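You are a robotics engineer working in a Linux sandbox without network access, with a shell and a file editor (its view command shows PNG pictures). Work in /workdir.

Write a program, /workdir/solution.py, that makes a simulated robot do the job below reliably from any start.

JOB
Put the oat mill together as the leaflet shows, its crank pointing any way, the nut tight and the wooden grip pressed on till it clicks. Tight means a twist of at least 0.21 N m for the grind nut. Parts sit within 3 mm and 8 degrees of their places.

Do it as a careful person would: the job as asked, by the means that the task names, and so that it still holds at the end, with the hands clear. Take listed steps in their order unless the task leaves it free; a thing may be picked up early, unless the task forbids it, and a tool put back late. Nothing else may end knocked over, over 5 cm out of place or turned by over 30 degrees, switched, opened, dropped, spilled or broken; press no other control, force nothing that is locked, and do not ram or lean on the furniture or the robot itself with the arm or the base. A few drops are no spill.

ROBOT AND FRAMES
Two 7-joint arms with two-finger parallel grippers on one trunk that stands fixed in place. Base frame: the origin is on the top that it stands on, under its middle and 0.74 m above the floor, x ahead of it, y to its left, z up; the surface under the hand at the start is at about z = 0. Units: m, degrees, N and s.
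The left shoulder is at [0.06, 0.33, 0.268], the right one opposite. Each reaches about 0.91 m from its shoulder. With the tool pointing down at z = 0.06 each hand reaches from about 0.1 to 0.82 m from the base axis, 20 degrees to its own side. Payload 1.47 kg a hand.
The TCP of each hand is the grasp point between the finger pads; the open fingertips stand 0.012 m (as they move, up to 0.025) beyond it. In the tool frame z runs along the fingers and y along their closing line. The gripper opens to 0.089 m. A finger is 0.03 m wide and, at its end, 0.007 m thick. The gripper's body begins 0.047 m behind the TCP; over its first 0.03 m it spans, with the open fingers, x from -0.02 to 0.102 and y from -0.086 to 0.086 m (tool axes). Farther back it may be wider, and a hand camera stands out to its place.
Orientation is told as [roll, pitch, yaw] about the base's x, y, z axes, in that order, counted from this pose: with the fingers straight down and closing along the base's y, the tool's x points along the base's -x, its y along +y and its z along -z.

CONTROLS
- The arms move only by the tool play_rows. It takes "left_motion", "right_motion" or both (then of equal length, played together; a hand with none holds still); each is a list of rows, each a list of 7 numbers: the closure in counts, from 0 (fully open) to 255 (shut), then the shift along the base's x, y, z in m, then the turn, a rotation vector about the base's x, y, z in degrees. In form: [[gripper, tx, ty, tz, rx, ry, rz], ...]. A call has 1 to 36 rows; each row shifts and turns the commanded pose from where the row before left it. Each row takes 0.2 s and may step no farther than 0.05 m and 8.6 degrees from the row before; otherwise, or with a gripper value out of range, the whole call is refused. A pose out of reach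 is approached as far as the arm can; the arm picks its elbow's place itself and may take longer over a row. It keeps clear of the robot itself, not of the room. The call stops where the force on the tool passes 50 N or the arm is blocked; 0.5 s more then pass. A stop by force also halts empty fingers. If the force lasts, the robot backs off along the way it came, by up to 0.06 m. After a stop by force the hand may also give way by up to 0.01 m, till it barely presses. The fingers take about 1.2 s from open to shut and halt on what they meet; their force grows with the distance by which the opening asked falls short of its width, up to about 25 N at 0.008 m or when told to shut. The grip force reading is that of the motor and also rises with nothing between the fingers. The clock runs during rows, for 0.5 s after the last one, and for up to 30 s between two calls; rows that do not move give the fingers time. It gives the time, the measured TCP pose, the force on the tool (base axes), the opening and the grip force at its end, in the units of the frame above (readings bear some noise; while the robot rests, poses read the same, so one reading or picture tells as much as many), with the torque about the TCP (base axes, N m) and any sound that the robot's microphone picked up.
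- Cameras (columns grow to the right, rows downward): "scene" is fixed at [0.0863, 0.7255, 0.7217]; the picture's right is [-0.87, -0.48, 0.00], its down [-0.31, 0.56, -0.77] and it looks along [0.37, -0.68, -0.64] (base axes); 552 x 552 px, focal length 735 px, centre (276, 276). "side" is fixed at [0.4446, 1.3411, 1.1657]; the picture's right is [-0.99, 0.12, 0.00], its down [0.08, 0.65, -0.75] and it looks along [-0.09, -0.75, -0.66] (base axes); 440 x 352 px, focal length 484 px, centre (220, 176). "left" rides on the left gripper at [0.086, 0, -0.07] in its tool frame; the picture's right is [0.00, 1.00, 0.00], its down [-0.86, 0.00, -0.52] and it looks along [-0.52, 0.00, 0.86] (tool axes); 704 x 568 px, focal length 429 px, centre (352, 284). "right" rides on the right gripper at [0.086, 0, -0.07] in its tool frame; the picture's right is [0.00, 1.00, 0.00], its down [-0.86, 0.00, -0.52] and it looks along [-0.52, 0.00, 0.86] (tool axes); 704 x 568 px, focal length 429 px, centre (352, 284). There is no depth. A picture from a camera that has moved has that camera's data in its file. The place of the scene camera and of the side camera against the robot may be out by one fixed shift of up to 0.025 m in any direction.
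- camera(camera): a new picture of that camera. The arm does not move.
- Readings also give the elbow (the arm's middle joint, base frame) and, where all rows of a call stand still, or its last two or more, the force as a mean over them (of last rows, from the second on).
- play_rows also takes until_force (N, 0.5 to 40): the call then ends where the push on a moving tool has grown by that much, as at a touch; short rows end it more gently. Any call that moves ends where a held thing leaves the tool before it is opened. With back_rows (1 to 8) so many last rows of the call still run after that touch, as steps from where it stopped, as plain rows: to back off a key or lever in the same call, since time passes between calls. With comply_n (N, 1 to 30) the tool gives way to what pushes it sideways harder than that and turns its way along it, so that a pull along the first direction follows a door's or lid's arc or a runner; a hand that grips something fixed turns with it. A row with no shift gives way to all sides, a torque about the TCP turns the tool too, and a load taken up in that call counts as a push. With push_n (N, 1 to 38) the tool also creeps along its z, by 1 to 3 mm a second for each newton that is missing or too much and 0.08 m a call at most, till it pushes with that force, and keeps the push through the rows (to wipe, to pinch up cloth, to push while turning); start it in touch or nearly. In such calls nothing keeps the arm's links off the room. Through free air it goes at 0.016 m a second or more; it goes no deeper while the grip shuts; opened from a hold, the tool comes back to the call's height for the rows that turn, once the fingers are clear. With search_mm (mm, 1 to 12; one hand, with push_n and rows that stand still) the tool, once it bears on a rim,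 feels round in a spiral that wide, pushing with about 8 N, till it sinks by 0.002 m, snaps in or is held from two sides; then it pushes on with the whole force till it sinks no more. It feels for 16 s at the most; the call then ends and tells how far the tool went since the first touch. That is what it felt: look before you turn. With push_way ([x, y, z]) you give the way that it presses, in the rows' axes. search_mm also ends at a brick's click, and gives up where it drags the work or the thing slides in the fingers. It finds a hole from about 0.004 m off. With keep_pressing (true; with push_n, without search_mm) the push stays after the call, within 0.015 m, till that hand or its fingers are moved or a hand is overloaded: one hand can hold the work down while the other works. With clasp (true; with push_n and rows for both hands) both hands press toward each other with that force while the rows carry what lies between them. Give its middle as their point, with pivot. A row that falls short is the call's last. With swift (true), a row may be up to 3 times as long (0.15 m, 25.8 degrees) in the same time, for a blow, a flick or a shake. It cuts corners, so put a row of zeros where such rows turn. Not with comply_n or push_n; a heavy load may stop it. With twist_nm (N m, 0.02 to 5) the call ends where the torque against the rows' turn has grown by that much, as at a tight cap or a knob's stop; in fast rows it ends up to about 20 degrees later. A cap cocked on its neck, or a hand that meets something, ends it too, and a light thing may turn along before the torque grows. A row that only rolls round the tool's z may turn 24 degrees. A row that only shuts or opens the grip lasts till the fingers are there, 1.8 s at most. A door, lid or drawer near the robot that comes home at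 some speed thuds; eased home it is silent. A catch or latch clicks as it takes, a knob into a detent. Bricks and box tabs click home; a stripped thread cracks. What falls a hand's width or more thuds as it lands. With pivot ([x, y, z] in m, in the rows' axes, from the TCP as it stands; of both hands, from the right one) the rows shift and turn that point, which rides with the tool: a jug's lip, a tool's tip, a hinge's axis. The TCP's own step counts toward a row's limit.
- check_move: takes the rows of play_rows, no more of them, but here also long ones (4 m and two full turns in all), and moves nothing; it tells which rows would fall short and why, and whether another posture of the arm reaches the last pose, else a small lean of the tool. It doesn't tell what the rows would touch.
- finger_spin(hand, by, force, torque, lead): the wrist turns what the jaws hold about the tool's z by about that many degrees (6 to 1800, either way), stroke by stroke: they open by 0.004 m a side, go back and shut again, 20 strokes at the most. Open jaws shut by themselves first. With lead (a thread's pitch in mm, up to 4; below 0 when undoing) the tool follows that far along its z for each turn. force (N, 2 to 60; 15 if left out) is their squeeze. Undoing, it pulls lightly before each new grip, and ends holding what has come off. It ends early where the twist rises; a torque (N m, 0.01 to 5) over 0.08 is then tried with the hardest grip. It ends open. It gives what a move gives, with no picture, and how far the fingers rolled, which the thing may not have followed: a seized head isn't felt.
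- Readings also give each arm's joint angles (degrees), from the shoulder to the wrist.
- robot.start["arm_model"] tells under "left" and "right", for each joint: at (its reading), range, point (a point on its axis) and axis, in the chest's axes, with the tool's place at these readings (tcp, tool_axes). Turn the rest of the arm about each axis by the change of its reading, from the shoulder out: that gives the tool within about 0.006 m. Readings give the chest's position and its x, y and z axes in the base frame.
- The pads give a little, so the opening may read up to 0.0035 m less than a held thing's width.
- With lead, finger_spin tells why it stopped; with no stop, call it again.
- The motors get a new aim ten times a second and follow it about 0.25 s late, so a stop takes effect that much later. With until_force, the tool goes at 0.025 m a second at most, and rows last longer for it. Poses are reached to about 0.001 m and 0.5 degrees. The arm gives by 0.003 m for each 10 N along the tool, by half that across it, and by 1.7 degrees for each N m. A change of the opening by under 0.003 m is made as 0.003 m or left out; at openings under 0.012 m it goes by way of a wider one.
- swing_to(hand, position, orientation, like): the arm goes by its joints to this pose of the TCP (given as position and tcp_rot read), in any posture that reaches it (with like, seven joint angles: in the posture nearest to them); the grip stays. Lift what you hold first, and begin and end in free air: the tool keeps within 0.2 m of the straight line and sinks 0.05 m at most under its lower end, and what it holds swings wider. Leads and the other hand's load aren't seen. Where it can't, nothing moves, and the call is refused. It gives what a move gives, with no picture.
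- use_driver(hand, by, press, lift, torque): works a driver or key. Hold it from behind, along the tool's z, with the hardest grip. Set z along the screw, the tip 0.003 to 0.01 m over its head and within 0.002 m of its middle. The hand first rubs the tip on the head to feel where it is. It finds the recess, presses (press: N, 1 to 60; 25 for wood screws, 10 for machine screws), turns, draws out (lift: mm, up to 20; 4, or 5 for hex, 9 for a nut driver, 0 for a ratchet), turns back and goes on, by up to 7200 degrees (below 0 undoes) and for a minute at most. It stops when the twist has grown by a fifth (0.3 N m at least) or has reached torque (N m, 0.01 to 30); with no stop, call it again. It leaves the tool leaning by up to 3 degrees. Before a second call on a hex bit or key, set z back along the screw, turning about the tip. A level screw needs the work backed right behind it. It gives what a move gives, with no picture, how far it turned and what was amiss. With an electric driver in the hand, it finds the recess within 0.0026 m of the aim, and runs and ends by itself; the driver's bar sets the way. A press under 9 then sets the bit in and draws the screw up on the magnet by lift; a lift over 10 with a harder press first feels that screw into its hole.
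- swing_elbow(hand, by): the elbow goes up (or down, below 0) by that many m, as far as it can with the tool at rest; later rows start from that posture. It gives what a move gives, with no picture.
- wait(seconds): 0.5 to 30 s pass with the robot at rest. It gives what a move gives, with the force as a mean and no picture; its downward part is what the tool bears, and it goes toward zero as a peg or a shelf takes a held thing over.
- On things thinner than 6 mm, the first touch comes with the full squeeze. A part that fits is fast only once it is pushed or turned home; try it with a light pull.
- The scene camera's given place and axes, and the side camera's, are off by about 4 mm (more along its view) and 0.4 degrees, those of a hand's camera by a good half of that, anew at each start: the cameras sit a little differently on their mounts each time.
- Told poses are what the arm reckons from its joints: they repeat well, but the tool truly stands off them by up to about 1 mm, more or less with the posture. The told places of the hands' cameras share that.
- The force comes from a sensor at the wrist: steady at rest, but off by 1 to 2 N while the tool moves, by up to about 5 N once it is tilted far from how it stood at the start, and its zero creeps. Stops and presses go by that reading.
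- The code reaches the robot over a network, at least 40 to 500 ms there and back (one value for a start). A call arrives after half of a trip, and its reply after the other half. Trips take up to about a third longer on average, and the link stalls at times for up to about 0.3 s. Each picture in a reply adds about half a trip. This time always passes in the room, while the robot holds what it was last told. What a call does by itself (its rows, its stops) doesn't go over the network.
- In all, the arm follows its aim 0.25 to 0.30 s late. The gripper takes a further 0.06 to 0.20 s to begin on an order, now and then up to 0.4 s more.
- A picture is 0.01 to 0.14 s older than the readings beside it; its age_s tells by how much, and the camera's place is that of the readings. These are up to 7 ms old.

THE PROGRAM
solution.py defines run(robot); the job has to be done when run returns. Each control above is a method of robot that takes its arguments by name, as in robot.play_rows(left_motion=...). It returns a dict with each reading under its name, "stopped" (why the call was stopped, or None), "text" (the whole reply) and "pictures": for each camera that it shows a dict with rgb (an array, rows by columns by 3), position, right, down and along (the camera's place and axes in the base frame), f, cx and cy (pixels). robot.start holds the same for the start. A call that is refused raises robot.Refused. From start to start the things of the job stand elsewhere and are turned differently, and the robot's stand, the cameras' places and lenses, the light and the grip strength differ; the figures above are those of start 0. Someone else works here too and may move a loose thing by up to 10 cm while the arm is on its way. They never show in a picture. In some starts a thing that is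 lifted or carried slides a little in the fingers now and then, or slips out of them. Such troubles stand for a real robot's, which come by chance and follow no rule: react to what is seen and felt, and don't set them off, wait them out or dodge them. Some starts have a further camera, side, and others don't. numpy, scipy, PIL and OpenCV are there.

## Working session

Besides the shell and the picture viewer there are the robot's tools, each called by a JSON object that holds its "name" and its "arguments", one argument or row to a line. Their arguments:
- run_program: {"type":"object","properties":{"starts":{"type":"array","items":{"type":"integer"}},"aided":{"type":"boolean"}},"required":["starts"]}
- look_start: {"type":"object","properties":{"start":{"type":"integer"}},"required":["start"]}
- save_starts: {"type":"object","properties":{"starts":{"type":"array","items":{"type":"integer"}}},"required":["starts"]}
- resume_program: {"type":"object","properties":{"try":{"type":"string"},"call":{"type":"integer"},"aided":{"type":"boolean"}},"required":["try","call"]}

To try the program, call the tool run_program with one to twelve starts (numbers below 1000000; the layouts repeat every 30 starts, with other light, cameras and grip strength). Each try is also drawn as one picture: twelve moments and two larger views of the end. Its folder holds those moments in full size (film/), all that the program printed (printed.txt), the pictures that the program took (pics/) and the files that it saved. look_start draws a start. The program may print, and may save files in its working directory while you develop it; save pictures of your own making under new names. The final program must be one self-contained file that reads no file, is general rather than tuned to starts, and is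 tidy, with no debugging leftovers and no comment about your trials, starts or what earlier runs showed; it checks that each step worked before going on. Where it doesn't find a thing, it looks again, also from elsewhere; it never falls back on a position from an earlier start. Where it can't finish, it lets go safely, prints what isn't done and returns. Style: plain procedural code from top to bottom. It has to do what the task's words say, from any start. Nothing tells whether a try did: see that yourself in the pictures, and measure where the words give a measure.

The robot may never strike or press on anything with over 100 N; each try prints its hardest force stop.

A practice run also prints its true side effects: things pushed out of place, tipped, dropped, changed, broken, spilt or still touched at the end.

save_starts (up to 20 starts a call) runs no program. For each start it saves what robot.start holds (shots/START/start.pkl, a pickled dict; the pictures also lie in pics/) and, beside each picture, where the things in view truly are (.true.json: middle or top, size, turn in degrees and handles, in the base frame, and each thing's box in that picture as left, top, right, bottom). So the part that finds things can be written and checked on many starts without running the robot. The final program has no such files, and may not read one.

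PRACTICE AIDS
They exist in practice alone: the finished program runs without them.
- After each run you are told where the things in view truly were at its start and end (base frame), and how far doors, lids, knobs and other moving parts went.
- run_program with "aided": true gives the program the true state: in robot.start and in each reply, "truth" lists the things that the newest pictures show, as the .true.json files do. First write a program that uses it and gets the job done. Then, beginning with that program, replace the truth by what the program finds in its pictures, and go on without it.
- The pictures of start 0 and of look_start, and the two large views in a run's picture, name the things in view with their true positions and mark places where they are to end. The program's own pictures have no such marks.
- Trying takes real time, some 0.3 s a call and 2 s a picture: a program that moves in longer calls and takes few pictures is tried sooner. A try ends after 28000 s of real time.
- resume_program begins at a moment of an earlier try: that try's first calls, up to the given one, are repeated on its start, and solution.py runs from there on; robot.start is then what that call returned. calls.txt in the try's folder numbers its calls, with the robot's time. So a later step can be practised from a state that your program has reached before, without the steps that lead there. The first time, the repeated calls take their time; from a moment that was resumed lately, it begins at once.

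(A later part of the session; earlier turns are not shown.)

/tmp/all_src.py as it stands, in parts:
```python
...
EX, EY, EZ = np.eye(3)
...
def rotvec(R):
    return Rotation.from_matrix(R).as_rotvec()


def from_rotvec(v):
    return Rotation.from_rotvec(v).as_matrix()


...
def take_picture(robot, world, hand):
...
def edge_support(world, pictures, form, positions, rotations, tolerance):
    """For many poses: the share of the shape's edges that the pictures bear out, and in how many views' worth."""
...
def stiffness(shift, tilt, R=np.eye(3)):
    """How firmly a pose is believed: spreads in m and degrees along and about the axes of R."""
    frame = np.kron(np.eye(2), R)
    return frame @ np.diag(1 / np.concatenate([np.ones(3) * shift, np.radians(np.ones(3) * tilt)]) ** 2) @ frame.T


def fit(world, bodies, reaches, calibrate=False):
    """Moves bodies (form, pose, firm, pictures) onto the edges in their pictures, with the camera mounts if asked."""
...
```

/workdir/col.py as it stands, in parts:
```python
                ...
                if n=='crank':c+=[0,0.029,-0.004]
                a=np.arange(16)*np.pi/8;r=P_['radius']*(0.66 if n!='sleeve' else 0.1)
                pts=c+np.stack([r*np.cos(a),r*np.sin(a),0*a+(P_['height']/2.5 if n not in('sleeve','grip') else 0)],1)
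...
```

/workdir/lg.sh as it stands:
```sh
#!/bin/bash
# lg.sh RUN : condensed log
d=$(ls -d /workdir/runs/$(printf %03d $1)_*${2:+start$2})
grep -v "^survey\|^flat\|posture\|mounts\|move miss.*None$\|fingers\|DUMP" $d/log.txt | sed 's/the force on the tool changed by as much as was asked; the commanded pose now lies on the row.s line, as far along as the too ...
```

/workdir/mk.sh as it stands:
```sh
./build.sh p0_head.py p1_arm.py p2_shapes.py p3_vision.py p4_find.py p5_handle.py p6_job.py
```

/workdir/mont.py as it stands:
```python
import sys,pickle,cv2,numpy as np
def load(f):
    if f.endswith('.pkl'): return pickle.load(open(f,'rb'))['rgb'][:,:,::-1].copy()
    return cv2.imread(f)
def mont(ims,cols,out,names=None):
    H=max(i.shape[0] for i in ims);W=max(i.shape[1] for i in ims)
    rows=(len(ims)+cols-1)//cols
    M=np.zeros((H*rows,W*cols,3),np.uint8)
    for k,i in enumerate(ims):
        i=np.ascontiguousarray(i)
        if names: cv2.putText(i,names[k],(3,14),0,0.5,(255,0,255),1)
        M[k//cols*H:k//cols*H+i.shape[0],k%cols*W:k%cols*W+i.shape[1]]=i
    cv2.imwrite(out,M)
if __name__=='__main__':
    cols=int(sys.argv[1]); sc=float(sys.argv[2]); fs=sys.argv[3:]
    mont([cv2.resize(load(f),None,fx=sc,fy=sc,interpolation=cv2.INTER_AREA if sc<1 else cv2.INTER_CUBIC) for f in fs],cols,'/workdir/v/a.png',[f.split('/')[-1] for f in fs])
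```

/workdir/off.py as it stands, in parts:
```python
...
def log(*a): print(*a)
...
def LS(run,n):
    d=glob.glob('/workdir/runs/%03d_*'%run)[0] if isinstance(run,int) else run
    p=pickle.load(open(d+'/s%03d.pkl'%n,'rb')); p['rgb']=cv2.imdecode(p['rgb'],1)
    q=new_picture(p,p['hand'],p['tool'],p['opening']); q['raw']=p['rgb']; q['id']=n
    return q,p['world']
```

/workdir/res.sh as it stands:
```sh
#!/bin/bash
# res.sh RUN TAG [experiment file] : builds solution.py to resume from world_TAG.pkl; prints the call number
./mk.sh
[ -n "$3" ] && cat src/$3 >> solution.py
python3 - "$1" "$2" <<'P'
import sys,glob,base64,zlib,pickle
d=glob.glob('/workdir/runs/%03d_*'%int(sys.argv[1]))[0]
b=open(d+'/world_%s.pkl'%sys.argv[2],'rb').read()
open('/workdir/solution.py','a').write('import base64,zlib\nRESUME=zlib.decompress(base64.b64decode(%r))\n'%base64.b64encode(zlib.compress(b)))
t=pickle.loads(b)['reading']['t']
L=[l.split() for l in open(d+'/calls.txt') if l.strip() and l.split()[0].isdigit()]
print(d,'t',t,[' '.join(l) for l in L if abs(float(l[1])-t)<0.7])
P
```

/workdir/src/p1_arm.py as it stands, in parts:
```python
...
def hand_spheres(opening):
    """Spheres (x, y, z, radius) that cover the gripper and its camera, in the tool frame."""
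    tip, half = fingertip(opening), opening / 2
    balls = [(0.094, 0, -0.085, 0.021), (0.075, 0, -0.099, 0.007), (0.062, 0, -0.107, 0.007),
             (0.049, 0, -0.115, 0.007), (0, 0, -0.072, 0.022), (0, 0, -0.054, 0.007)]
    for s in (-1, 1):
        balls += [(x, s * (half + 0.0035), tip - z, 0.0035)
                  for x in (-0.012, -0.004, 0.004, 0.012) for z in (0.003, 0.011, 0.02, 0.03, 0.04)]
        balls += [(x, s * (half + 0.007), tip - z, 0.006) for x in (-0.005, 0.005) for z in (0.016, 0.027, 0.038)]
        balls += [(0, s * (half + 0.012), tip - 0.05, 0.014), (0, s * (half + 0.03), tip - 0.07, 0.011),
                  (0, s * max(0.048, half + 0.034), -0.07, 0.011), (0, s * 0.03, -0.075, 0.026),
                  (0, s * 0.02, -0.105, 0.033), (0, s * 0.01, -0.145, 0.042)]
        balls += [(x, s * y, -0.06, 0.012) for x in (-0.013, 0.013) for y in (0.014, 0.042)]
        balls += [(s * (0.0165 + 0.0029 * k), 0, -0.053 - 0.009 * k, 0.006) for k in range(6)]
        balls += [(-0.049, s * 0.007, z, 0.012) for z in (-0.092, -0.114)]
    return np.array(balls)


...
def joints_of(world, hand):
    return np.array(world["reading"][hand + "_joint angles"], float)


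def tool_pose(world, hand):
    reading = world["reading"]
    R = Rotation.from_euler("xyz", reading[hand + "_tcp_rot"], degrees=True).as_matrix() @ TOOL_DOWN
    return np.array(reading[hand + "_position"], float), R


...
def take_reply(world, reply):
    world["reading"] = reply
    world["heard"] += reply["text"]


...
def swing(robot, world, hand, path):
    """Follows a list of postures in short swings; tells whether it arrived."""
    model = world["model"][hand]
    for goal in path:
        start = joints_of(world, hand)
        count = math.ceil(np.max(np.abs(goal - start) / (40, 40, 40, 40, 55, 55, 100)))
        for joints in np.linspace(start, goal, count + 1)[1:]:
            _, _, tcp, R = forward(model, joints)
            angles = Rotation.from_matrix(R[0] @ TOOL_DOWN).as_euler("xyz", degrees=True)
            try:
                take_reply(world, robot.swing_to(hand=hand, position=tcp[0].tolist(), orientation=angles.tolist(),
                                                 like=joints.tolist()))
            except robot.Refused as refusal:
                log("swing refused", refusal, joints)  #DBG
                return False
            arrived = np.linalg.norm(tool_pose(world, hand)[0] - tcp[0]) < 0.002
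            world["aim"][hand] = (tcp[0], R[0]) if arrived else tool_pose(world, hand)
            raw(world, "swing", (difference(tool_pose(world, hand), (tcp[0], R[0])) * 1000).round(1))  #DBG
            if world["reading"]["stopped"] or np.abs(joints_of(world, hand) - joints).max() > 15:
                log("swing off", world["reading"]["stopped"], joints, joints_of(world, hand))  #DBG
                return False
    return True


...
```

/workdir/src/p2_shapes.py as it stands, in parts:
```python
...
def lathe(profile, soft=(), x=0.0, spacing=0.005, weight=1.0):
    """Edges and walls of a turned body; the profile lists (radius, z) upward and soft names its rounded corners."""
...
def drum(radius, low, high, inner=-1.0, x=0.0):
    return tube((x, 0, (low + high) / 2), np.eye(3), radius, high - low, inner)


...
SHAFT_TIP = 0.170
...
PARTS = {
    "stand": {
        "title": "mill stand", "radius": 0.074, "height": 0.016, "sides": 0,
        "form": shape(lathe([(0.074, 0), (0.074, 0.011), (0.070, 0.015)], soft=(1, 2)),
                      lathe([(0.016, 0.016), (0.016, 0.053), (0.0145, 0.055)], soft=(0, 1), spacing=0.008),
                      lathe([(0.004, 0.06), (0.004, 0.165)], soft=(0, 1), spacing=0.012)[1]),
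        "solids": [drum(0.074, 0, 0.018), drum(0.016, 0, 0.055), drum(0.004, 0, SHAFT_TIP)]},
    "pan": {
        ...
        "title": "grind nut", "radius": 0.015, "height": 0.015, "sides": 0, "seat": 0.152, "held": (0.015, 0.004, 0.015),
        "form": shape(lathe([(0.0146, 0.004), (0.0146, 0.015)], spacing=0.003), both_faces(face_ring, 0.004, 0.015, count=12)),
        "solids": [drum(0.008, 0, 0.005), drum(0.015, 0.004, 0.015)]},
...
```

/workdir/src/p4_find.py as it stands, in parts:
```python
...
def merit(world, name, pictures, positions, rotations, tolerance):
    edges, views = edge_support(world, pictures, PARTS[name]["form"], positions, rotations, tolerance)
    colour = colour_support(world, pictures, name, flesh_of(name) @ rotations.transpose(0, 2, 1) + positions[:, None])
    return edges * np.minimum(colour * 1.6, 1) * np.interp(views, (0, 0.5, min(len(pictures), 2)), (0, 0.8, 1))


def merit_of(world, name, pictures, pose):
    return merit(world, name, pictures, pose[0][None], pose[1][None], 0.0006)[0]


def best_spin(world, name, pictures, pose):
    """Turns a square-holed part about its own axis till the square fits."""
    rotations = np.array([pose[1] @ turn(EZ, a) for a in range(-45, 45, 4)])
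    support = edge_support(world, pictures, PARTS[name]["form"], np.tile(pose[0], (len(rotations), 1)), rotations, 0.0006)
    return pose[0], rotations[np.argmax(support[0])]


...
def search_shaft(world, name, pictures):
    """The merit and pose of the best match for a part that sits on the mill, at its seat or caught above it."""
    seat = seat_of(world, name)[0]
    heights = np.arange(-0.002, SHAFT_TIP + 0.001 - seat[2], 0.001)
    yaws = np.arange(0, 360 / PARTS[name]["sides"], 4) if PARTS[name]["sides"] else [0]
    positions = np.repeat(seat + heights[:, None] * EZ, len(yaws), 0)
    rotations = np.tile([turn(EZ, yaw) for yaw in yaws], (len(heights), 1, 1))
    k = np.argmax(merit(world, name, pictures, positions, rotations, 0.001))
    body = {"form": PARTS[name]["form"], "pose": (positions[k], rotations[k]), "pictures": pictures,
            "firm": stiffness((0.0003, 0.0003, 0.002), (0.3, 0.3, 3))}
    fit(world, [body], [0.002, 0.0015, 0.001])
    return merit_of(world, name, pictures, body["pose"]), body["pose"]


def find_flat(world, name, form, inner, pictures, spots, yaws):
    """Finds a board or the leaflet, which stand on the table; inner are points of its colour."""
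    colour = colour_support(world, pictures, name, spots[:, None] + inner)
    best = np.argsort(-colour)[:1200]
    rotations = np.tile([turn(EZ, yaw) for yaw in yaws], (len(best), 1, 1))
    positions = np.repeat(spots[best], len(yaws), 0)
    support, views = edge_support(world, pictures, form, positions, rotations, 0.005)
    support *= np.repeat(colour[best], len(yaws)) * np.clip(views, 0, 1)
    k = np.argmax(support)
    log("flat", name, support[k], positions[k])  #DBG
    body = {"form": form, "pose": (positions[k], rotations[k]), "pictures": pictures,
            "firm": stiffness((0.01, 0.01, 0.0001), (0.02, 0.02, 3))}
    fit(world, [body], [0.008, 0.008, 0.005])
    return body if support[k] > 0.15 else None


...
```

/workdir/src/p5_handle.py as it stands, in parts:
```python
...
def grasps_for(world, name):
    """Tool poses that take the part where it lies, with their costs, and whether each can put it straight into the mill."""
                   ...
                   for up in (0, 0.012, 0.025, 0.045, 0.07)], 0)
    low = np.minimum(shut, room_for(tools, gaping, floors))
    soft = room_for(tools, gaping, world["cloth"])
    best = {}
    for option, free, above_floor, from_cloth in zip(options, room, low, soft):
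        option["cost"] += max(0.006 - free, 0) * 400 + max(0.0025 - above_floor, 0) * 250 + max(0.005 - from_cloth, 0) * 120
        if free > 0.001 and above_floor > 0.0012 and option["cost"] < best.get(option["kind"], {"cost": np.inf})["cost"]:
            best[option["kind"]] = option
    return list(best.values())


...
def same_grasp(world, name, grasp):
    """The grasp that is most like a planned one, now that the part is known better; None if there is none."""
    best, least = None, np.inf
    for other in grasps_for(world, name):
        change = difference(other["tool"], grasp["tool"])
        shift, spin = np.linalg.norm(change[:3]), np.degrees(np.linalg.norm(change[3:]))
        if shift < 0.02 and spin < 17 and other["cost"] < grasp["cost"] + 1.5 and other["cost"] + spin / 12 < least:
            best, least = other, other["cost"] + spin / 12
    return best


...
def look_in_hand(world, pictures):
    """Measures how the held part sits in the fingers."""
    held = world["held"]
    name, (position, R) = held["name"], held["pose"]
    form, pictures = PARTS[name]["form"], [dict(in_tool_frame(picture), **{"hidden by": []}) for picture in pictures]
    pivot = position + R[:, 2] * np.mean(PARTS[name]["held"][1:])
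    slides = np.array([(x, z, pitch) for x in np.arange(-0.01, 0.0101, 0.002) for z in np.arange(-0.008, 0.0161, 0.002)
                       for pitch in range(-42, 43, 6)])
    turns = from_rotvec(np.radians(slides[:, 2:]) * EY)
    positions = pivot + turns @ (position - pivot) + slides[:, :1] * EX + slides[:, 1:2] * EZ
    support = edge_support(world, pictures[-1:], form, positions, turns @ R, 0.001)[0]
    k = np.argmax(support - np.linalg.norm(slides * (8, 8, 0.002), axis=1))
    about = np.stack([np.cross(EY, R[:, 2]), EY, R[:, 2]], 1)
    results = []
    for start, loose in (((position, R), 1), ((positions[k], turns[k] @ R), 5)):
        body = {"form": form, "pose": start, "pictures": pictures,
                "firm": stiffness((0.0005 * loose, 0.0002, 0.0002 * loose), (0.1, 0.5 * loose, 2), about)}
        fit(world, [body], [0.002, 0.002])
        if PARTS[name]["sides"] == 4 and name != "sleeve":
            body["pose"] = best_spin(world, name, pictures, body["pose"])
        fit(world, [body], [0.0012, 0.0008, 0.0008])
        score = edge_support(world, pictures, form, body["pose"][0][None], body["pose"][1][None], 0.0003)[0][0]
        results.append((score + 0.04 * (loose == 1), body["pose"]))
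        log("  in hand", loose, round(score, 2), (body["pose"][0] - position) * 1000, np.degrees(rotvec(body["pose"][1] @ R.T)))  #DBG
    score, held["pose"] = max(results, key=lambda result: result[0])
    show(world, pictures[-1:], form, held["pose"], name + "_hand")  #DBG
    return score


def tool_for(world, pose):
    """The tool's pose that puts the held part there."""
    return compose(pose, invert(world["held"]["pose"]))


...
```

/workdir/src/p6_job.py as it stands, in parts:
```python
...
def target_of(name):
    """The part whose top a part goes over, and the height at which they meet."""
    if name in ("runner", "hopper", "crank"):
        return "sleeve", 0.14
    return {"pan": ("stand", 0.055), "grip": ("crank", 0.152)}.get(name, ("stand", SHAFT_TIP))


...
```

View /workdir/runs/014_start7/film.png

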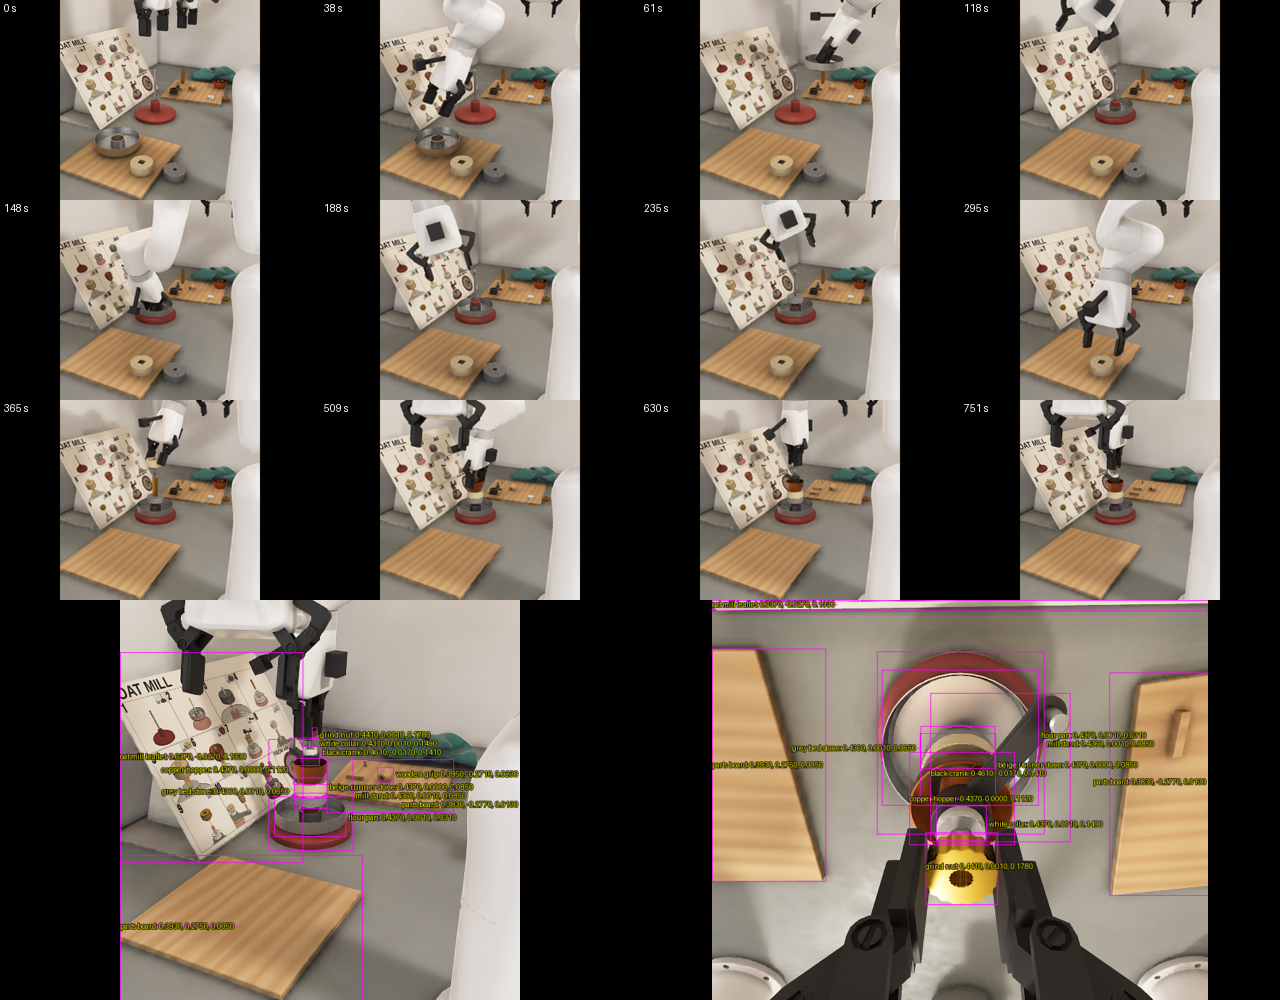

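```bash
cd /workdir && ./lg.sh 14 | sed -n '/===== collar/,$p' | tail -62; ls runs/014_start7/o*_hand.jpg runs/014_start7/o*nut*; python3 mont.py 5 1 $(ls runs/014_start7/o*_hand.jpg) $(ls runs/014_start7/o*nut*.jpg | grep -v hand)
```

```text
 grasp collar left (240, 0) direct True 2.13 of 480
 picture 73 left t 645.8
 look at collar 0.67 [436.9346 0.0042 146.2796] [0.0001 0.0004 1. ] 0.0 moved [ 0.065 -0.0088 0.4412]
 picture 74 left t 649.3
 look at collar 0.71 [436.977 0.0264 146.0402] [0.0003 0.0003 1. ] 0.0 moved [ 0.0432 0.0215 -0.2394]
 picture 75 left t 655.2
 at grasp None 0.51 [0.2 1. 0.6]
 closed 0.0224 [0.2 1. 0.4] hold [-0.04 0. 27.6602] was y -0.15823538389242442
 lifted 0.0224 [0.2 0.5 0.2]
 fitting room 0.0031 lean -0.1
 picture 76 left t 662.9
 picture 77 left t 664.7
 in hand 1 0.58 [0.8906 0.1717 0.3042] [ 0.0194 1.425 -0.1036]
 in hand 5 0.63 [-0.1745 0.2057 2.0519] [ 0.0572 2.8694 -0.6276]
 mill 0.49 [ 0.2664 0.288 -0. ] 17.783515471423925
 aim stand 0.66 [436.7472 0.0727 0.9812] [-0.4389 -0.0151 0.7047] 0.0 0.0
 lower 0.011 None [0.2 0.6 0.6] [437.0007 0.3611 161.6377]
 lower 0.0146 None [-0.4 1.1 0.4] [437.2007 0.1611 146.8377]
 lower 0.0058 r5: TOUCH [-0.1 1.2 1. ] [437.2007 -0.0389 144.5377]
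 picture 78 left t 676.5
 look at collar 0.75 [437.0633 0.052 144.5506] [0.0011 0.0005 1. ] 0.0 moved [-0.1222 0.0913 0.0129]
===== nut t 676.5
 grasp nut right (180, 0) direct False 7.0 of 90
 picture 79 right t 686.8
 look at nut 0.7 [ 238.6693 -241.3705 -0.5784] [0.1602 0.0131 0.987 ] -0.6 moved [ 2.087 -1.0968 -1.3926]
 picture 80 right t 690.1
 look at nut 0.82 [ 241.5968 -241.0945 -0.0653] [-0. -0. 1.] -0.5 moved [1.7256 0.1776 0.6106]
 picture 81 right t 696.3
 at grasp None 0.82 [-0.2 0.3 1. ]
 closed 0.0292 [-0.3 0.2 1.3] hold [12.3088 0. 28.5338] was y 0.4481614513456855
 lifted 0.0292 [-0.3 0.1 0.1]
 picture 82 right t 701.4
 in hand 1 0.72 [-0.8055 0.4183 0.4659] [-0.0286 0.6369 -0.1606]
 in hand 5 0.71 [-2.8563 0.1785 2.5941] [ 0.0498 -0.1384 0.011 ]
 set down nut lean -26 tilt 0.0 81
 lower 0.02 None [-0.1 0.4 0.8] [ 310.243 -100.1145 5.1767]
 lower 0.009 r7: TOUCH [-0.3 0.3 1.5] [ 310.243 -100.1145 -0.0233]
 picture 83 right t 711.9
 look at nut 0.84 [ 311.0976 -100.3761 -0.0678] [-0. -0. 1.] -0.2 moved [ 0.8467 -0.256 -0.0678]
 grasp nut right (195, 0) direct True 0.94 of 410
 picture 84 right t 719.4
 look at nut 0.75 [ 311.1424 -100.167 -0.029 ] [ 0. -0. 1.] -0.2 moved [0.0449 0.2091 0.0389]
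 picture 85 right t 725.0
 look at nut 0.78 [ 310.8861 -100.0468 -0.0424] [-0. -0. 1.] -0.2 moved [-0.2565 0.1202 -0.0135]
 picture 86 right t 733.3
 at grasp None 0.87 [0. 0.1 0.6]
 closed 0.0276 [-0.3 0.2 0.7] hold [ 0.2115 0. 27.1456] was y 0.07423139284246094
 lifted 0.0276 [-0.2 0. -0.1]
 fitting room 0.008 lean 0.1
 picture 87 right t 740.2
 picture 88 right t 742.0
 in hand 1 0.68 [-1.0705 0.5646 0.5482] [-0.0251 -0.3442 -0.0179]
 in hand 5 0.72 [-4.3181 0.7609 3.3108] [-0.0422 -2.4888 -0.5243]
 mill 0.48 [-2.2296 -0.1102 0. ] 18.16151532985368
 fitting room 0.0092 lean 2.6
 picture 89 right t 744.1
 picture 90 right t 745.8
 in hand 1 0.76 [-0.1249 0.0855 -0.1367] [-0.0621 -0.2597 -0.0976]
 in hand 5 0.76 [ 0.097 0.0884 -0.3535] [-0.0606 -0.2081 -0.1101]
 mill 0.53 [ 0.894 0.0626 -0. ] 17.820236094655026
 aim stand 0.57 [437.0903 0.0241 1.0035] [ 1.6787 -0.0011 0.727 ] 0.0 0.0
 lower 0.016 r9: TOUCH [-0.7 -0.1 1. ] [437.0553 -0.028 167.0005]
runs/014_start7/o011_pan_hand.jpg
runs/014_start7/o019_pan_hand.jpg
runs/014_start7/o025_bed_hand.jpg
runs/014_start7/o031_sleeve_hand.jpg
runs/014_start7/o037_runner_hand.jpg
runs/014_start7/o039_runner_hand.jpg
runs/014_start7/o041_runner_hand.jpg
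runs/014_start7/o047_runner_hand.jpg
runs/014_start7/o053_hopper_hand.jpg
runs/014_start7/o059_crank_hand.jpg
runs/014_start7/o065_collar_hand.jpg
runs/014_start7/o071_collar_hand.jpg
runs/014_start7/o077_collar_hand.jpg
runs/014_start7/o079_nut.jpg
runs/014_start7/o080_nut.jpg
runs/014_start7/o081_nut_at.jpg
runs/014_start7/o082_nut_hand.jpg
runs/014_start7/o082_nut_hand.jpg
runs/014_start7/o083_nut.jpg
runs/014_start7/o084_nut.jpg
runs/014_start7/o085_nut.jpg
runs/014_start7/o086_nut_at.jpg
runs/014_start7/o088_nut_hand.jpg
runs/014_start7/o088_nut_hand.jpg
runs/014_start7/o089_nut_aim.jpg
runs/014_start7/o090_nut_aim.jpg
runs/014_start7/o090_nut_hand.jpg
runs/014_start7/o090_nut_hand.jpg
```

View /workdir/v/a.png

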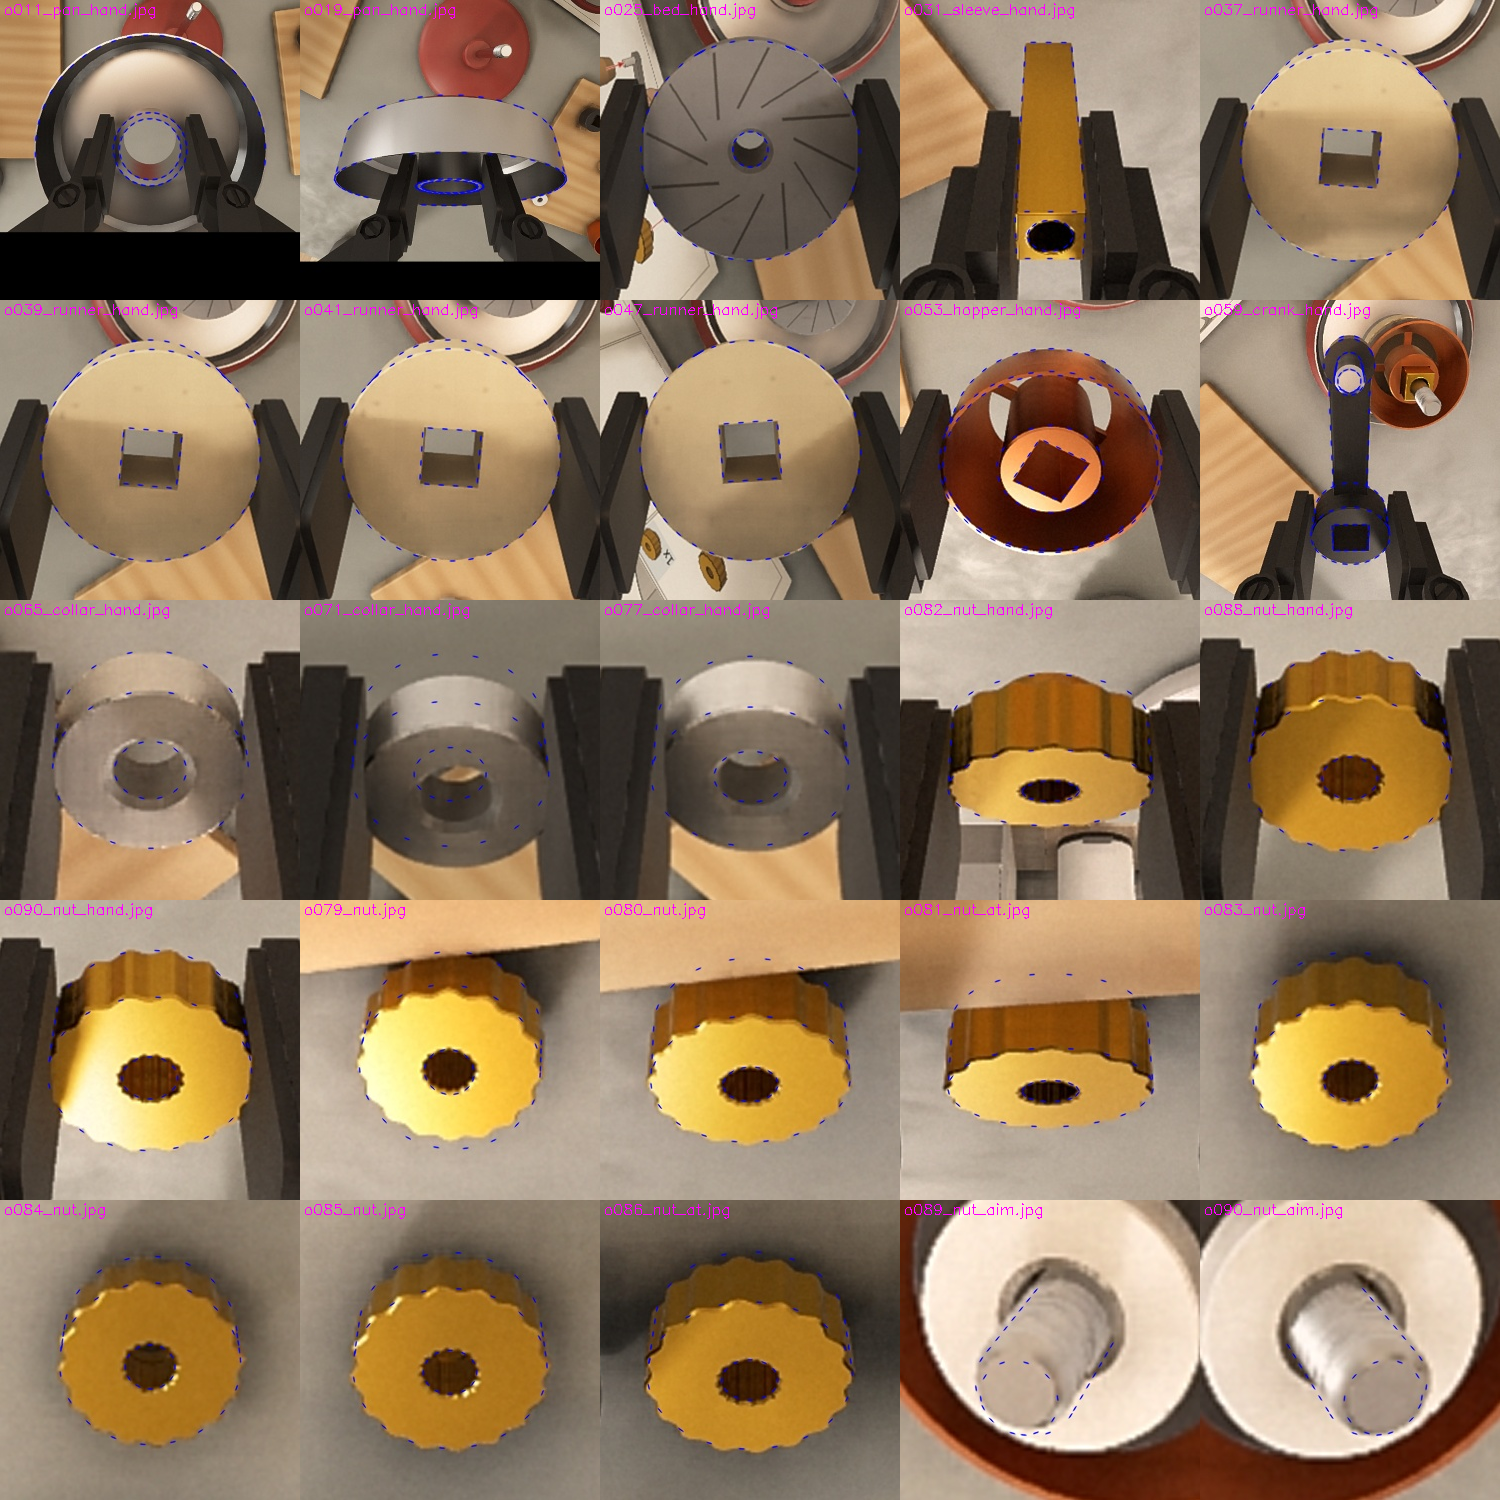

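```bash
cd /workdir && python3 - <<'E'
s=open('src/p2_shapes.py').read()
for a,b in (('0.055','0.056'),('0.073','0.074'),('0.095','0.096'),('0.127','0.128'),('0.143','0.144'),('0.152','0.153'),('0.134','0.135')):
    assert '"seat": '+a in s
    s=s.replace('"seat": '+a,'"seat": '+b)
s=s.replace('drum(0.016, 0, 0.055)','drum(0.016, 0, 0.056)').replace('[(0.016, 0.016), (0.016, 0.053), (0.0145, 0.055)]','[(0.016, 0.018), (0.016, 0.054), (0.0145, 0.056)]')
s=s.replace('lathe([(0.0146, 0.004), (0.0146, 0.015)]','lathe([(0.0143, 0.004), (0.0143, 0.015)]')
open('src/p2_shapes.py','w').write(s)
s=open('src/p1_arm.py').read()
s=s.replace('(s * (0.0165 + 0.0029 * k), 0, -0.053 - 0.009 * k, 0.006)','(s * (0.022 + 0.0018 * k), 0, -0.052 - 0.009 * k, 0.006)')
s=s.replace('np.abs(joints_of(world, hand) - joints).max() > 15','np.abs(joints_of(world, hand) - joints).max() > 20')
open('src/p1_arm.py','w').write(s)
s=open('src/p6_job.py').read()
s=s.replace('return "sleeve", 0.14\n','return "sleeve", 0.141\n').replace('{"pan": ("stand", 0.055), "grip": ("crank", 0.152)}','{"pan": ("stand", 0.056), "grip": ("crank", 0.153)}')
open('src/p6_job.py','w').write(s)

s=open('src/p5_handle.py').read()
a=s.index('    slides = np.array([(x, z, pitch)'); b=s.index('    score, held["pose"] = max(results')
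s=s[:a]+'''    about = np.stack([np.cross(EY, R[:, 2]), EY, R[:, 2]], 1)
    results = []
    for across, handicap in (((0,), 0.0), (np.arange(-0.01, 0.0101, 0.0015), 0.15)):
        slides = np.array([(x, z, pitch) for x in across for z in np.arange(-0.016, 0.0081, 0.001)
                           for pitch in range(-42, 43, 6)])
        turns = from_rotvec(np.radians(slides[:, 2:]) * EY)
        positions = pivot + turns @ (position - pivot) + slides[:, :1] * about[:, 0] + slides[:, 1:2] * about[:, 2]
        support = edge_support(world, pictures[-1:], form, positions, turns @ R, 0.0006)[0]
        k = np.argmax(support - np.linalg.norm(slides * (12, 8, 0.003), axis=1))
        body = {"form": form, "pose": (positions[k], turns[k] @ R), "pictures": pictures,
                "firm": stiffness((0.0006 if handicap else 0.00015, 0.0002, 0.001), (0.1, 2 if slides[k, 2] else 0.3, 2), about)}
        fit(world, [body], [0.0015, 0.0015])
        if PARTS[name]["sides"] == 4 and name != "sleeve":
            body["pose"] = best_spin(world, name, pictures, body["pose"])
        fit(world, [body], [0.0012, 0.0008, 0.0008])
        score = edge_support(world, pictures, form, body["pose"][0][None], body["pose"][1][None], 0.0003)[0][0]
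        results.append((score - handicap, body["pose"]))
        log("  in hand", handicap, round(score, 2), (body["pose"][0] - position) @ about * 1000, np.degrees(rotvec(body["pose"][1] @ R.T)) @ about)  #DBG
        if score > 0.75:
            break
'''+s[b:]
s=s.replace('''    best, least = None, np.inf
    for other in grasps_for(world, name):
''','''    best, least, grasps = None, np.inf, grasps_for(world, name)
    if grasps and min(other["cost"] for other in grasps) < grasp["least"] - 3:
        return None
    for other in grasps:
''')
s=s.replace('''    return list(best.values())
''','''    least = min((option["cost"] for option in best.values()), default=0)
    return [dict(option, least=least) for option in best.values()]
''')
open('src/p5_handle.py','w').write(s)

s=open('src/p4_find.py').read()
a=s.index('    k = np.argmax(merit(world, name, pictures, positions, rotations, 0.001))'); b=s.index('def find_flat')
s=s[:a]+'''    rough, results = merit(world, name, pictures, positions, rotations, 0.001), []
    for k, spread, bonus in ((np.argmax(rough[:len(yaws)]), 0.0002, 0.1), (np.argmax(rough), 0.002, 0.0)):
        body = {"form": PARTS[name]["form"], "pose": (positions[k], rotations[k]), "pictures": pictures,
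                "firm": stiffness((0.0006, 0.0006, spread), (0.3, 0.3, 3))}
        fit(world, [body], [0.002, 0.0015, 0.001])
        results.append((merit_of(world, name, pictures, body["pose"]), body["pose"], bonus))
    log("    on shaft", [(round(r[0], 2), round(r[1][0][2] * 1000, 1)) for r in results])  #DBG
    return max(results, key=lambda result: result[0] + result[2])[:2]


'''+s[b:]
s=s.replace('heights = np.arange(-0.002, SHAFT_TIP','heights = np.arange(0, SHAFT_TIP')
open('src/p4_find.py','w').write(s)
E
cat > t_hand.py <<'E'
exec(open('/workdir/off.py').read())
import re
def show(*a): pass
for run,ns in ((14,(11,19,25,31,37,39,41,47,53,59,65,71,77,88)),(13,(11,13,36))):
  for n in ns:
    a,w=LS(run,n-1); b,w=LS(run,n)
    print(run,n,w['held']['name']); look_in_hand(w,[a,b])
E
python3 t_hand.py; ./res.sh 14 nut
```

```text
14 11 pan
  in hand 0.0 0.73 [ 0.1376  0.4998 -0.7488] [-0.1385  0.722   0.4174]
  in hand 0.15 0.74 [ 0.6446  0.3184 -1.2957] [-0.2397 -0.0882  0.0026]
14 19 pan
  in hand 0.0 0.88 [ 0.1529  0.2092 -3.4632] [-0.1229  0.0359  0.0322]
14 25 bed
  in hand 0.0 0.8 [-0.0967  0.3579 -1.2303] [-0.0258 -0.5294 -0.0597]
14 31 sleeve
  in hand 0.0 0.93 [-0.0218  0.4592  0.009 ] [-0.092  -0.1021 -0.8391]
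14 37 runner
  in hand 0.0 0.84 [ 0.4971  0.2875 -1.3046] [-0.0086  0.3552 -3.3142]
14 39 runner
  in hand 0.0 0.81 [ 0.1227 -0.2723 -0.6861] [ 0.042   0.0194 -1.8473]
14 41 runner
  in hand 0.0 0.72 [0.2291 0.2373 0.5562] [-0.0242 -0.289   1.9867]
  in hand 0.15 0.77 [0.4377 0.1844 0.2964] [-0.0143 -0.2946  1.7881]
14 47 runner
  in hand 0.0 0.89 [ 0.519   0.6395 -1.0166] [-0.0741  0.3913  4.4381]
14 53 hopper
  in hand 0.0 0.83 [-0.1357  0.6897  0.6684] [-0.0382  0.0732  0.7426]
14 59 crank
  in hand 0.0 0.73 [0.0683 1.0067 0.0849] [ 0.0227 -0.2694  0.3097]
  in hand 0.15 0.73 [0.1471 1.015  0.021 ] [ 0.0367 -0.3093  0.3165]
14 65 collar
  in hand 0.0 0.59 [ 0.0914  0.9546 -0.8006] [-0.0337 -0.0972 -0.0231]
  in hand 0.15 0.6 [ 0.9927  0.9377 -1.6982] [-0.0546 -2.1947 -0.5534]
14 71 collar
  in hand 0.0 0.34 [-0.3986  0.428   4.0412] [-0.0706  3.2727  0.8429]
  in hand 0.15 0.38 [1.9629 0.3166 1.9347] [-0.0268  0.2255  0.0284]
14 77 collar
  in hand 0.0 0.63 [-0.4768  0.1371 -1.2708] [-0.0203  3.673   0.2079]
  in hand 0.15 0.65 [ 1.2216  0.1021 -2.9591] [ 0.0006  0.4243 -0.    ]
14 88 nut
  in hand 0.0 0.71 [0.3512 0.7452 0.0689] [ 0.0334 -0.2486  0.0629]
  in hand 0.15 0.73 [ 1.804   0.7569 -1.2078] [ 0.0367 -0.5296  0.1114]
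13 11 pan
  in hand 0.0 0.87 [ 0.5163 -0.1854 -0.0293] [-0.0023  0.3584 -0.0162]
13 13 pan
  in hand 0.0 0.9 [-0.1041  0.0553  0.0482] [-0.0117  0.073   0.0048]
13 36 pan
  in hand 0.0 0.6 [ 1.0818  0.5237 -1.8151] [ 0.037  -0.7462  0.2227]
  in hand 0.15 0.65 [ 2.2028  0.4534 -2.0158] [ 0.0521 -1.2142  0.3962]
/workdir/runs/014_start7 t 676.5 ['364 676.5 s play_rows', '365 676.7 s camera']
```

{"name": "resume_program", "arguments": {
  "try": "runs/014_start7",
  "call": 365
}}

```text
start 7: the program ran to its end; ended at 750 s after 41 calls; force stops 0; side effects: mill nut is still touched; picture: runs/015_start7/film.png
truly, at the start (base frame, m): mill stand middle [0.436, 0.001, 0.085], turned -4.0 degrees; flour pan middle [0.433, 0.24, 0.023], turned -170.0 degrees; grey bed stone middle [0.241, 0.278, 0.009], turned 1.0 degrees; square drive sleeve middle [0.467, -0.336, 0.044], turned -82.0 degrees; beige runner stone middle [0.318, 0.305, 0.021], turned -90.0 degrees; copper hopper middle [0.298, -0.355, 0.026], turned -10.0 degrees; black crank middle [0.45, -0.216, 0.033], turned -82.0 degrees; white collar middle [0.298, -0.217, 0.015], turned -25.0 degrees; grind nut middle [0.241, -0.24, 0.008], turned 77.0 degrees; wooden grip middle [0.4, -0.273, 0.023], turned 85.0 degrees; parts board middle [0.383, -0.277, 0.013], turned -82.0 degrees; parts board middle [0.393, 0.275, 0.005], turned -90.0 degrees; oat mill leaflet middle [0.637, -0.027, 0.133], turned -90.0 degrees
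truly, at the end (base frame, m): mill stand middle [0.436, 0.001, 0.085], turned -4.0 degrees; flour pan middle [0.437, 0.001, 0.031], turned 74.0 degrees; grey bed stone middle [0.436, 0.001, 0.065], turned 61.0 degrees; square drive sleeve middle [0.437, 0.0, 0.108], turned -36.0 degrees; beige runner stone middle [0.437, 0.0, 0.085], turned 55.0 degrees; copper hopper middle [0.437, 0.0, 0.112], turned 144.0 degrees; black crank middle [0.46, -0.017, 0.141], turned -36.0 degrees; white collar middle [0.436, 0.001, 0.149], turned 37.0 degrees; grind nut middle [0.436, 0.001, 0.168], turned 83.0 degrees; wooden grip middle [0.395, -0.271, 0.023], turned 154.0 degrees; oat mill leaflet middle [0.637, -0.027, 0.133], turned -90.0 degrees; parts board middle [0.393, 0.275, 0.005], turned -90.0 degrees; parts board middle [0.383, -0.277, 0.013], turned -82.0 degrees
```

```bash
cd /workdir && ./lg.sh 15 | grep -v picture; tail -22 runs/015_start7/raw.txt | grep -v right_j; tail -3 runs/015_start7/calls.txt
```

```text
===== nut t 676.5
 grasp nut right (180, 0) direct False 7.0 of 90
 look at nut 0.85 [ 242.0409 -241.1292 0.008 ] [ 0. -0. 1.] -1.1 moved [ 4.2571 -0.9539 -0.7087]
 look at nut 0.81 [ 242.013 -241.1521 0.0972] [-0. -0. 1.] -1.1 moved [-0.0279 -0.0229 0.0892]
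 at grasp None 0.81 [0. 0.1 1.2]
 closed 0.0292 [0.2 0. 1.3] hold [12.8713 0. 29.09 ] was y 0.5692372205198248
 lifted 0.0292 [-0.2 0.2 0.4]
 in hand 0.0 0.68 [0.1066 0.3062 0.407 ] [-0.0336 0.1491 -0.003 ]
 in hand 0.15 0.74 [ 2.0986 0.1587 -0.4126] [-0.0265 -0.1279 -0.0336]
 set down nut lean -25 tilt 0.0 81
 lower 0.02 None [0. 0.5 0.3] [309.8546 -99.8062 5.0055]
 lower 0.009 r7: TOUCH [0. 0.1 1.5] [ 310.1546 -100.1062 0.6055]
 look at nut 0.85 [ 310.1045 -100.3733 0.0368] [ 0. -0. 1.] 0.1 moved [-0.0435 -0.2628 0.0368]
 grasp nut right (195, 0) direct True 0.92 of 411
 look at nut 0.78 [ 309.8835 -100.2776 -0.0024] [ 0. -0. 1.] 0.1 moved [-0.221 0.0958 -0.0393]
 look at nut 0.79 [ 309.6559 -100.0931 0.0257] [ 0. -0. 1.] 0.1 moved [-0.2276 0.1845 0.0282]
 at grasp None 0.86 [-0.2 0. 0.8]
 closed 0.0276 [-0.4 -0.2 0.8] hold [ 0.3692 0. 27.0784] was y 0.16233883549365835
 lifted 0.0276 [-0.2 -0.1 -0.1]
 fitting room 0.0084 lean 0.1
 in hand 0.0 0.7 [0.4629 0.3993 0.5061] [0.0571 0.1247 0.0013]
 in hand 0.15 0.72 [ 2.101 0.4049 -0.875 ] [ 0.056 -0.3014 0.0638]
 mill 0.49 [-1.8947 -0.0152 0. ] 18.208426632542462
 aim stand 0.3 [435.8903 0.4443 0.7982] [1.0378 0.3868 0.5217] 0.0 0.0
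 lower 0.016 r14: TOUCH [0.8 0.4 0.4] [437.1152 0.6903 161.0286]
----- [255, 0, 0, -0.001, 0, 0, 0] 16 {'until_force': 3} 
t: 750.2
left_position: [0.3407, 0.3399, 0.3269]
left_tcp_rot: [-0.1, 18.0, -80.2]
left_force: [0.3, 1.2, 0.5]
left_torque: [-0.18, 0.06, 0.02]
left_grip_width: 0.0888
left_grip_force: 0.0
left_joint angles: [1.4, -35.2, 8.0, 132.5, -12.5, 88.2, 108.5]
left_elbow: [-0.067, 0.3259, 0.5368]
right_position: [0.4371, 0.0011, 0.1876]
right_tcp_rot: [0.0, 0.0, -164.8]
right_force: [0.8, 0.4, 0.4]
right_torque: [0.03, -0.06, 0.0]
right_grip_width: 0.0276
right_grip_force: 27.7
right_elbow: [0.1378, -0.277, 0.55]
right joints allow a turn about the tool's z of: [150.0, -240.0]
chest position: [-0.0003, 0.0, 0.2681]
chest axes: [[1.0, 0.0, 0.0], [0.0, 1.0, 0.0], [0.0, 0.0, 1.0]]
stopped in row 14 (right hand): the force on the tool changed by as much as was asked; the commanded pose now lies on the row's line, as far along as the tool got
404 746.0 s play_rows
405 746.9 s play_rows
406 750.2 s play_rows
```

```bash
cd /workdir && cat > src/x_nut.py <<'E'
def experiment(robot, world):
    hand = "right"
    for k in range(7):
        r = robot.finger_spin(hand=hand, by=720, force=15, torque=0.3, lead=1.25)
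        take_reply(world, r)
        print(k, r["t"], tool_pose(world, hand)[0], r["right_force"], r["right_torque"], r["right_grip_width"], r["stopped"], [l for l in r["text"].split("\n") if not l.startswith(("left", "chest", "right_", "t:"))], [k for k in r if not k.startswith(("left", "right"))])
        if r["stopped"] or "tight" in r["text"]: break
    take_picture(robot, world, hand)
E
./res.sh 15 nut_down x_nut.py
```

```text
/workdir/runs/015_start7 t 750.2 ['406 750.2 s play_rows']
```

{"name": "resume_program", "arguments": {
  "try": "runs/015_start7",
  "call": 406
}}

```text
start 7: the program ran to its end; ended at 920 s after 5 calls; force stops 0; side effects: none; picture: runs/016_start7/film.png
truly, at the start (base frame, m): mill stand middle [0.436, 0.001, 0.085], turned -4.0 degrees; flour pan middle [0.433, 0.24, 0.023], turned -170.0 degrees; grey bed stone middle [0.241, 0.278, 0.009], turned 1.0 degrees; square drive sleeve middle [0.467, -0.336, 0.044], turned -82.0 degrees; beige runner stone middle [0.318, 0.305, 0.021], turned -90.0 degrees; copper hopper middle [0.298, -0.355, 0.026], turned -10.0 degrees; black crank middle [0.45, -0.216, 0.033], turned -82.0 degrees; white collar middle [0.298, -0.217, 0.015], turned -25.0 degrees; grind nut middle [0.241, -0.24, 0.008], turned 77.0 degrees; wooden grip middle [0.4, -0.273, 0.023], turned 85.0 degrees; parts board middle [0.383, -0.277, 0.013], turned -82.0 degrees; parts board middle [0.393, 0.275, 0.005], turned -90.0 degrees; oat mill leaflet middle [0.637, -0.027, 0.133], turned -90.0 degrees
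truly, at the end (base frame, m): mill stand middle [0.436, 0.001, 0.085], turned -4.0 degrees; flour pan middle [0.437, 0.001, 0.031], turned 74.0 degrees; grey bed stone middle [0.436, 0.001, 0.065], turned 61.0 degrees; beige runner stone middle [0.437, 0.0, 0.085], turned 54.0 degrees; copper hopper middle [0.437, 0.0, 0.112], turned 143.0 degrees; black crank middle [0.46, -0.017, 0.14], turned -37.0 degrees; white collar middle [0.436, 0.001, 0.148], turned 35.0 degrees; grind nut middle [0.436, 0.001, 0.16], turned -42.0 degrees; wooden grip middle [0.395, -0.271, 0.023], turned 154.0 degrees; oat mill leaflet middle [0.637, -0.027, 0.133], turned -90.0 degrees; parts board middle [0.393, 0.275, 0.005], turned -90.0 degrees; parts board middle [0.383, -0.277, 0.013], turned -82.0 degrees
0 800.5 [0.4366 0.0008 0.1848] [-0.2, 0.0, 0.3] [0.02, -0.03, 0.01] 0.042 None ['fingers rolled: 720.0', 'strokes: 6'] ['stopped', 'text', 't', 'chest position', 'chest axes', 'fingers rolled', 'strokes', 'pictures']
1 851.6 [4.363e-01 4.000e-04 1.814e-01] [-0.2, -0.2, 0.4] [0.04, -0.03, 0.02] 0.042 None ['fingers rolled: 720.0', 'strokes: 6'] ['stopped', 'text', 't', 'chest position', 'chest axes', 'fingers rolled', 'strokes', 'pictures']
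2 903.8 [4.362e-01 4.000e-04 1.794e-01] [-0.3, -0.1, 0.6] [0.03, -0.03, 0.0] 0.042 None ['fingers rolled: 720.0', 'strokes: 6'] ['stopped', 'text', 't', 'chest position', 'chest axes', 'fingers rolled', 'strokes', 'pictures']
3 919.7 [4.365e-01 3.000e-04 1.787e-01] [-0.3, -0.1, 0.4] [0.04, -0.03, -0.01] 0.042 the twist at the wrist rose to the torque asked for ['fingers rolled: 85.0', 'strokes: 3', 'stopped: the twist at the wrist rose to the torque asked for'] ['stopped', 'text', 't', 'chest position', 'chest axes', 'fingers rolled', 'strokes', 'pictures']
```

```bash
cd /workdir && cat > src/x_nut.py <<'E'
def experiment(robot, world):
    hand = "right"
    def tell(r):
        take_reply(world, r)
        print(r["t"], r["right_tcp_rot"], r["right_position"], r["right_force"], r["right_torque"], r["right_grip_width"], r["stopped"], [l for l in r["text"].split("\n") if not l.startswith(("left", "chest", "right", "t:"))])
    tell(robot.play_rows(right_motion=[[255,0,0,0,0,0,0]]))
    for k in range(6):
        tell(robot.play_rows(right_motion=[[255,0,0,0,0,0,2]]*3))
    for k in range(22):
        tell(robot.play_rows(right_motion=[[255,0,0,0,0,0,-2]]*3))
E
./res.sh 15 nut_down x_nut.py; tail -3 runs/016_start7/calls.txt
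```

```text
/workdir/runs/015_start7 t 750.2 ['406 750.2 s play_rows']
409 903.8 s finger_spin
410 919.7 s finger_spin
411 919.9 s camera
```

```bash
cd /workdir && python3 - <<'E'
s=open('src/x_nut.py').read()
s=s.replace('''    for k in range(6):
        tell(robot.play_rows(right_motion=[[255,0,0,0,0,0,2]]*3))
''','').replace('range(22)','range(16)')
open('src/x_nut.py','w').write(s)
E
./res.sh 15 nut_down x_nut.py
```

```text
/workdir/runs/015_start7 t 750.2 ['406 750.2 s play_rows']
```

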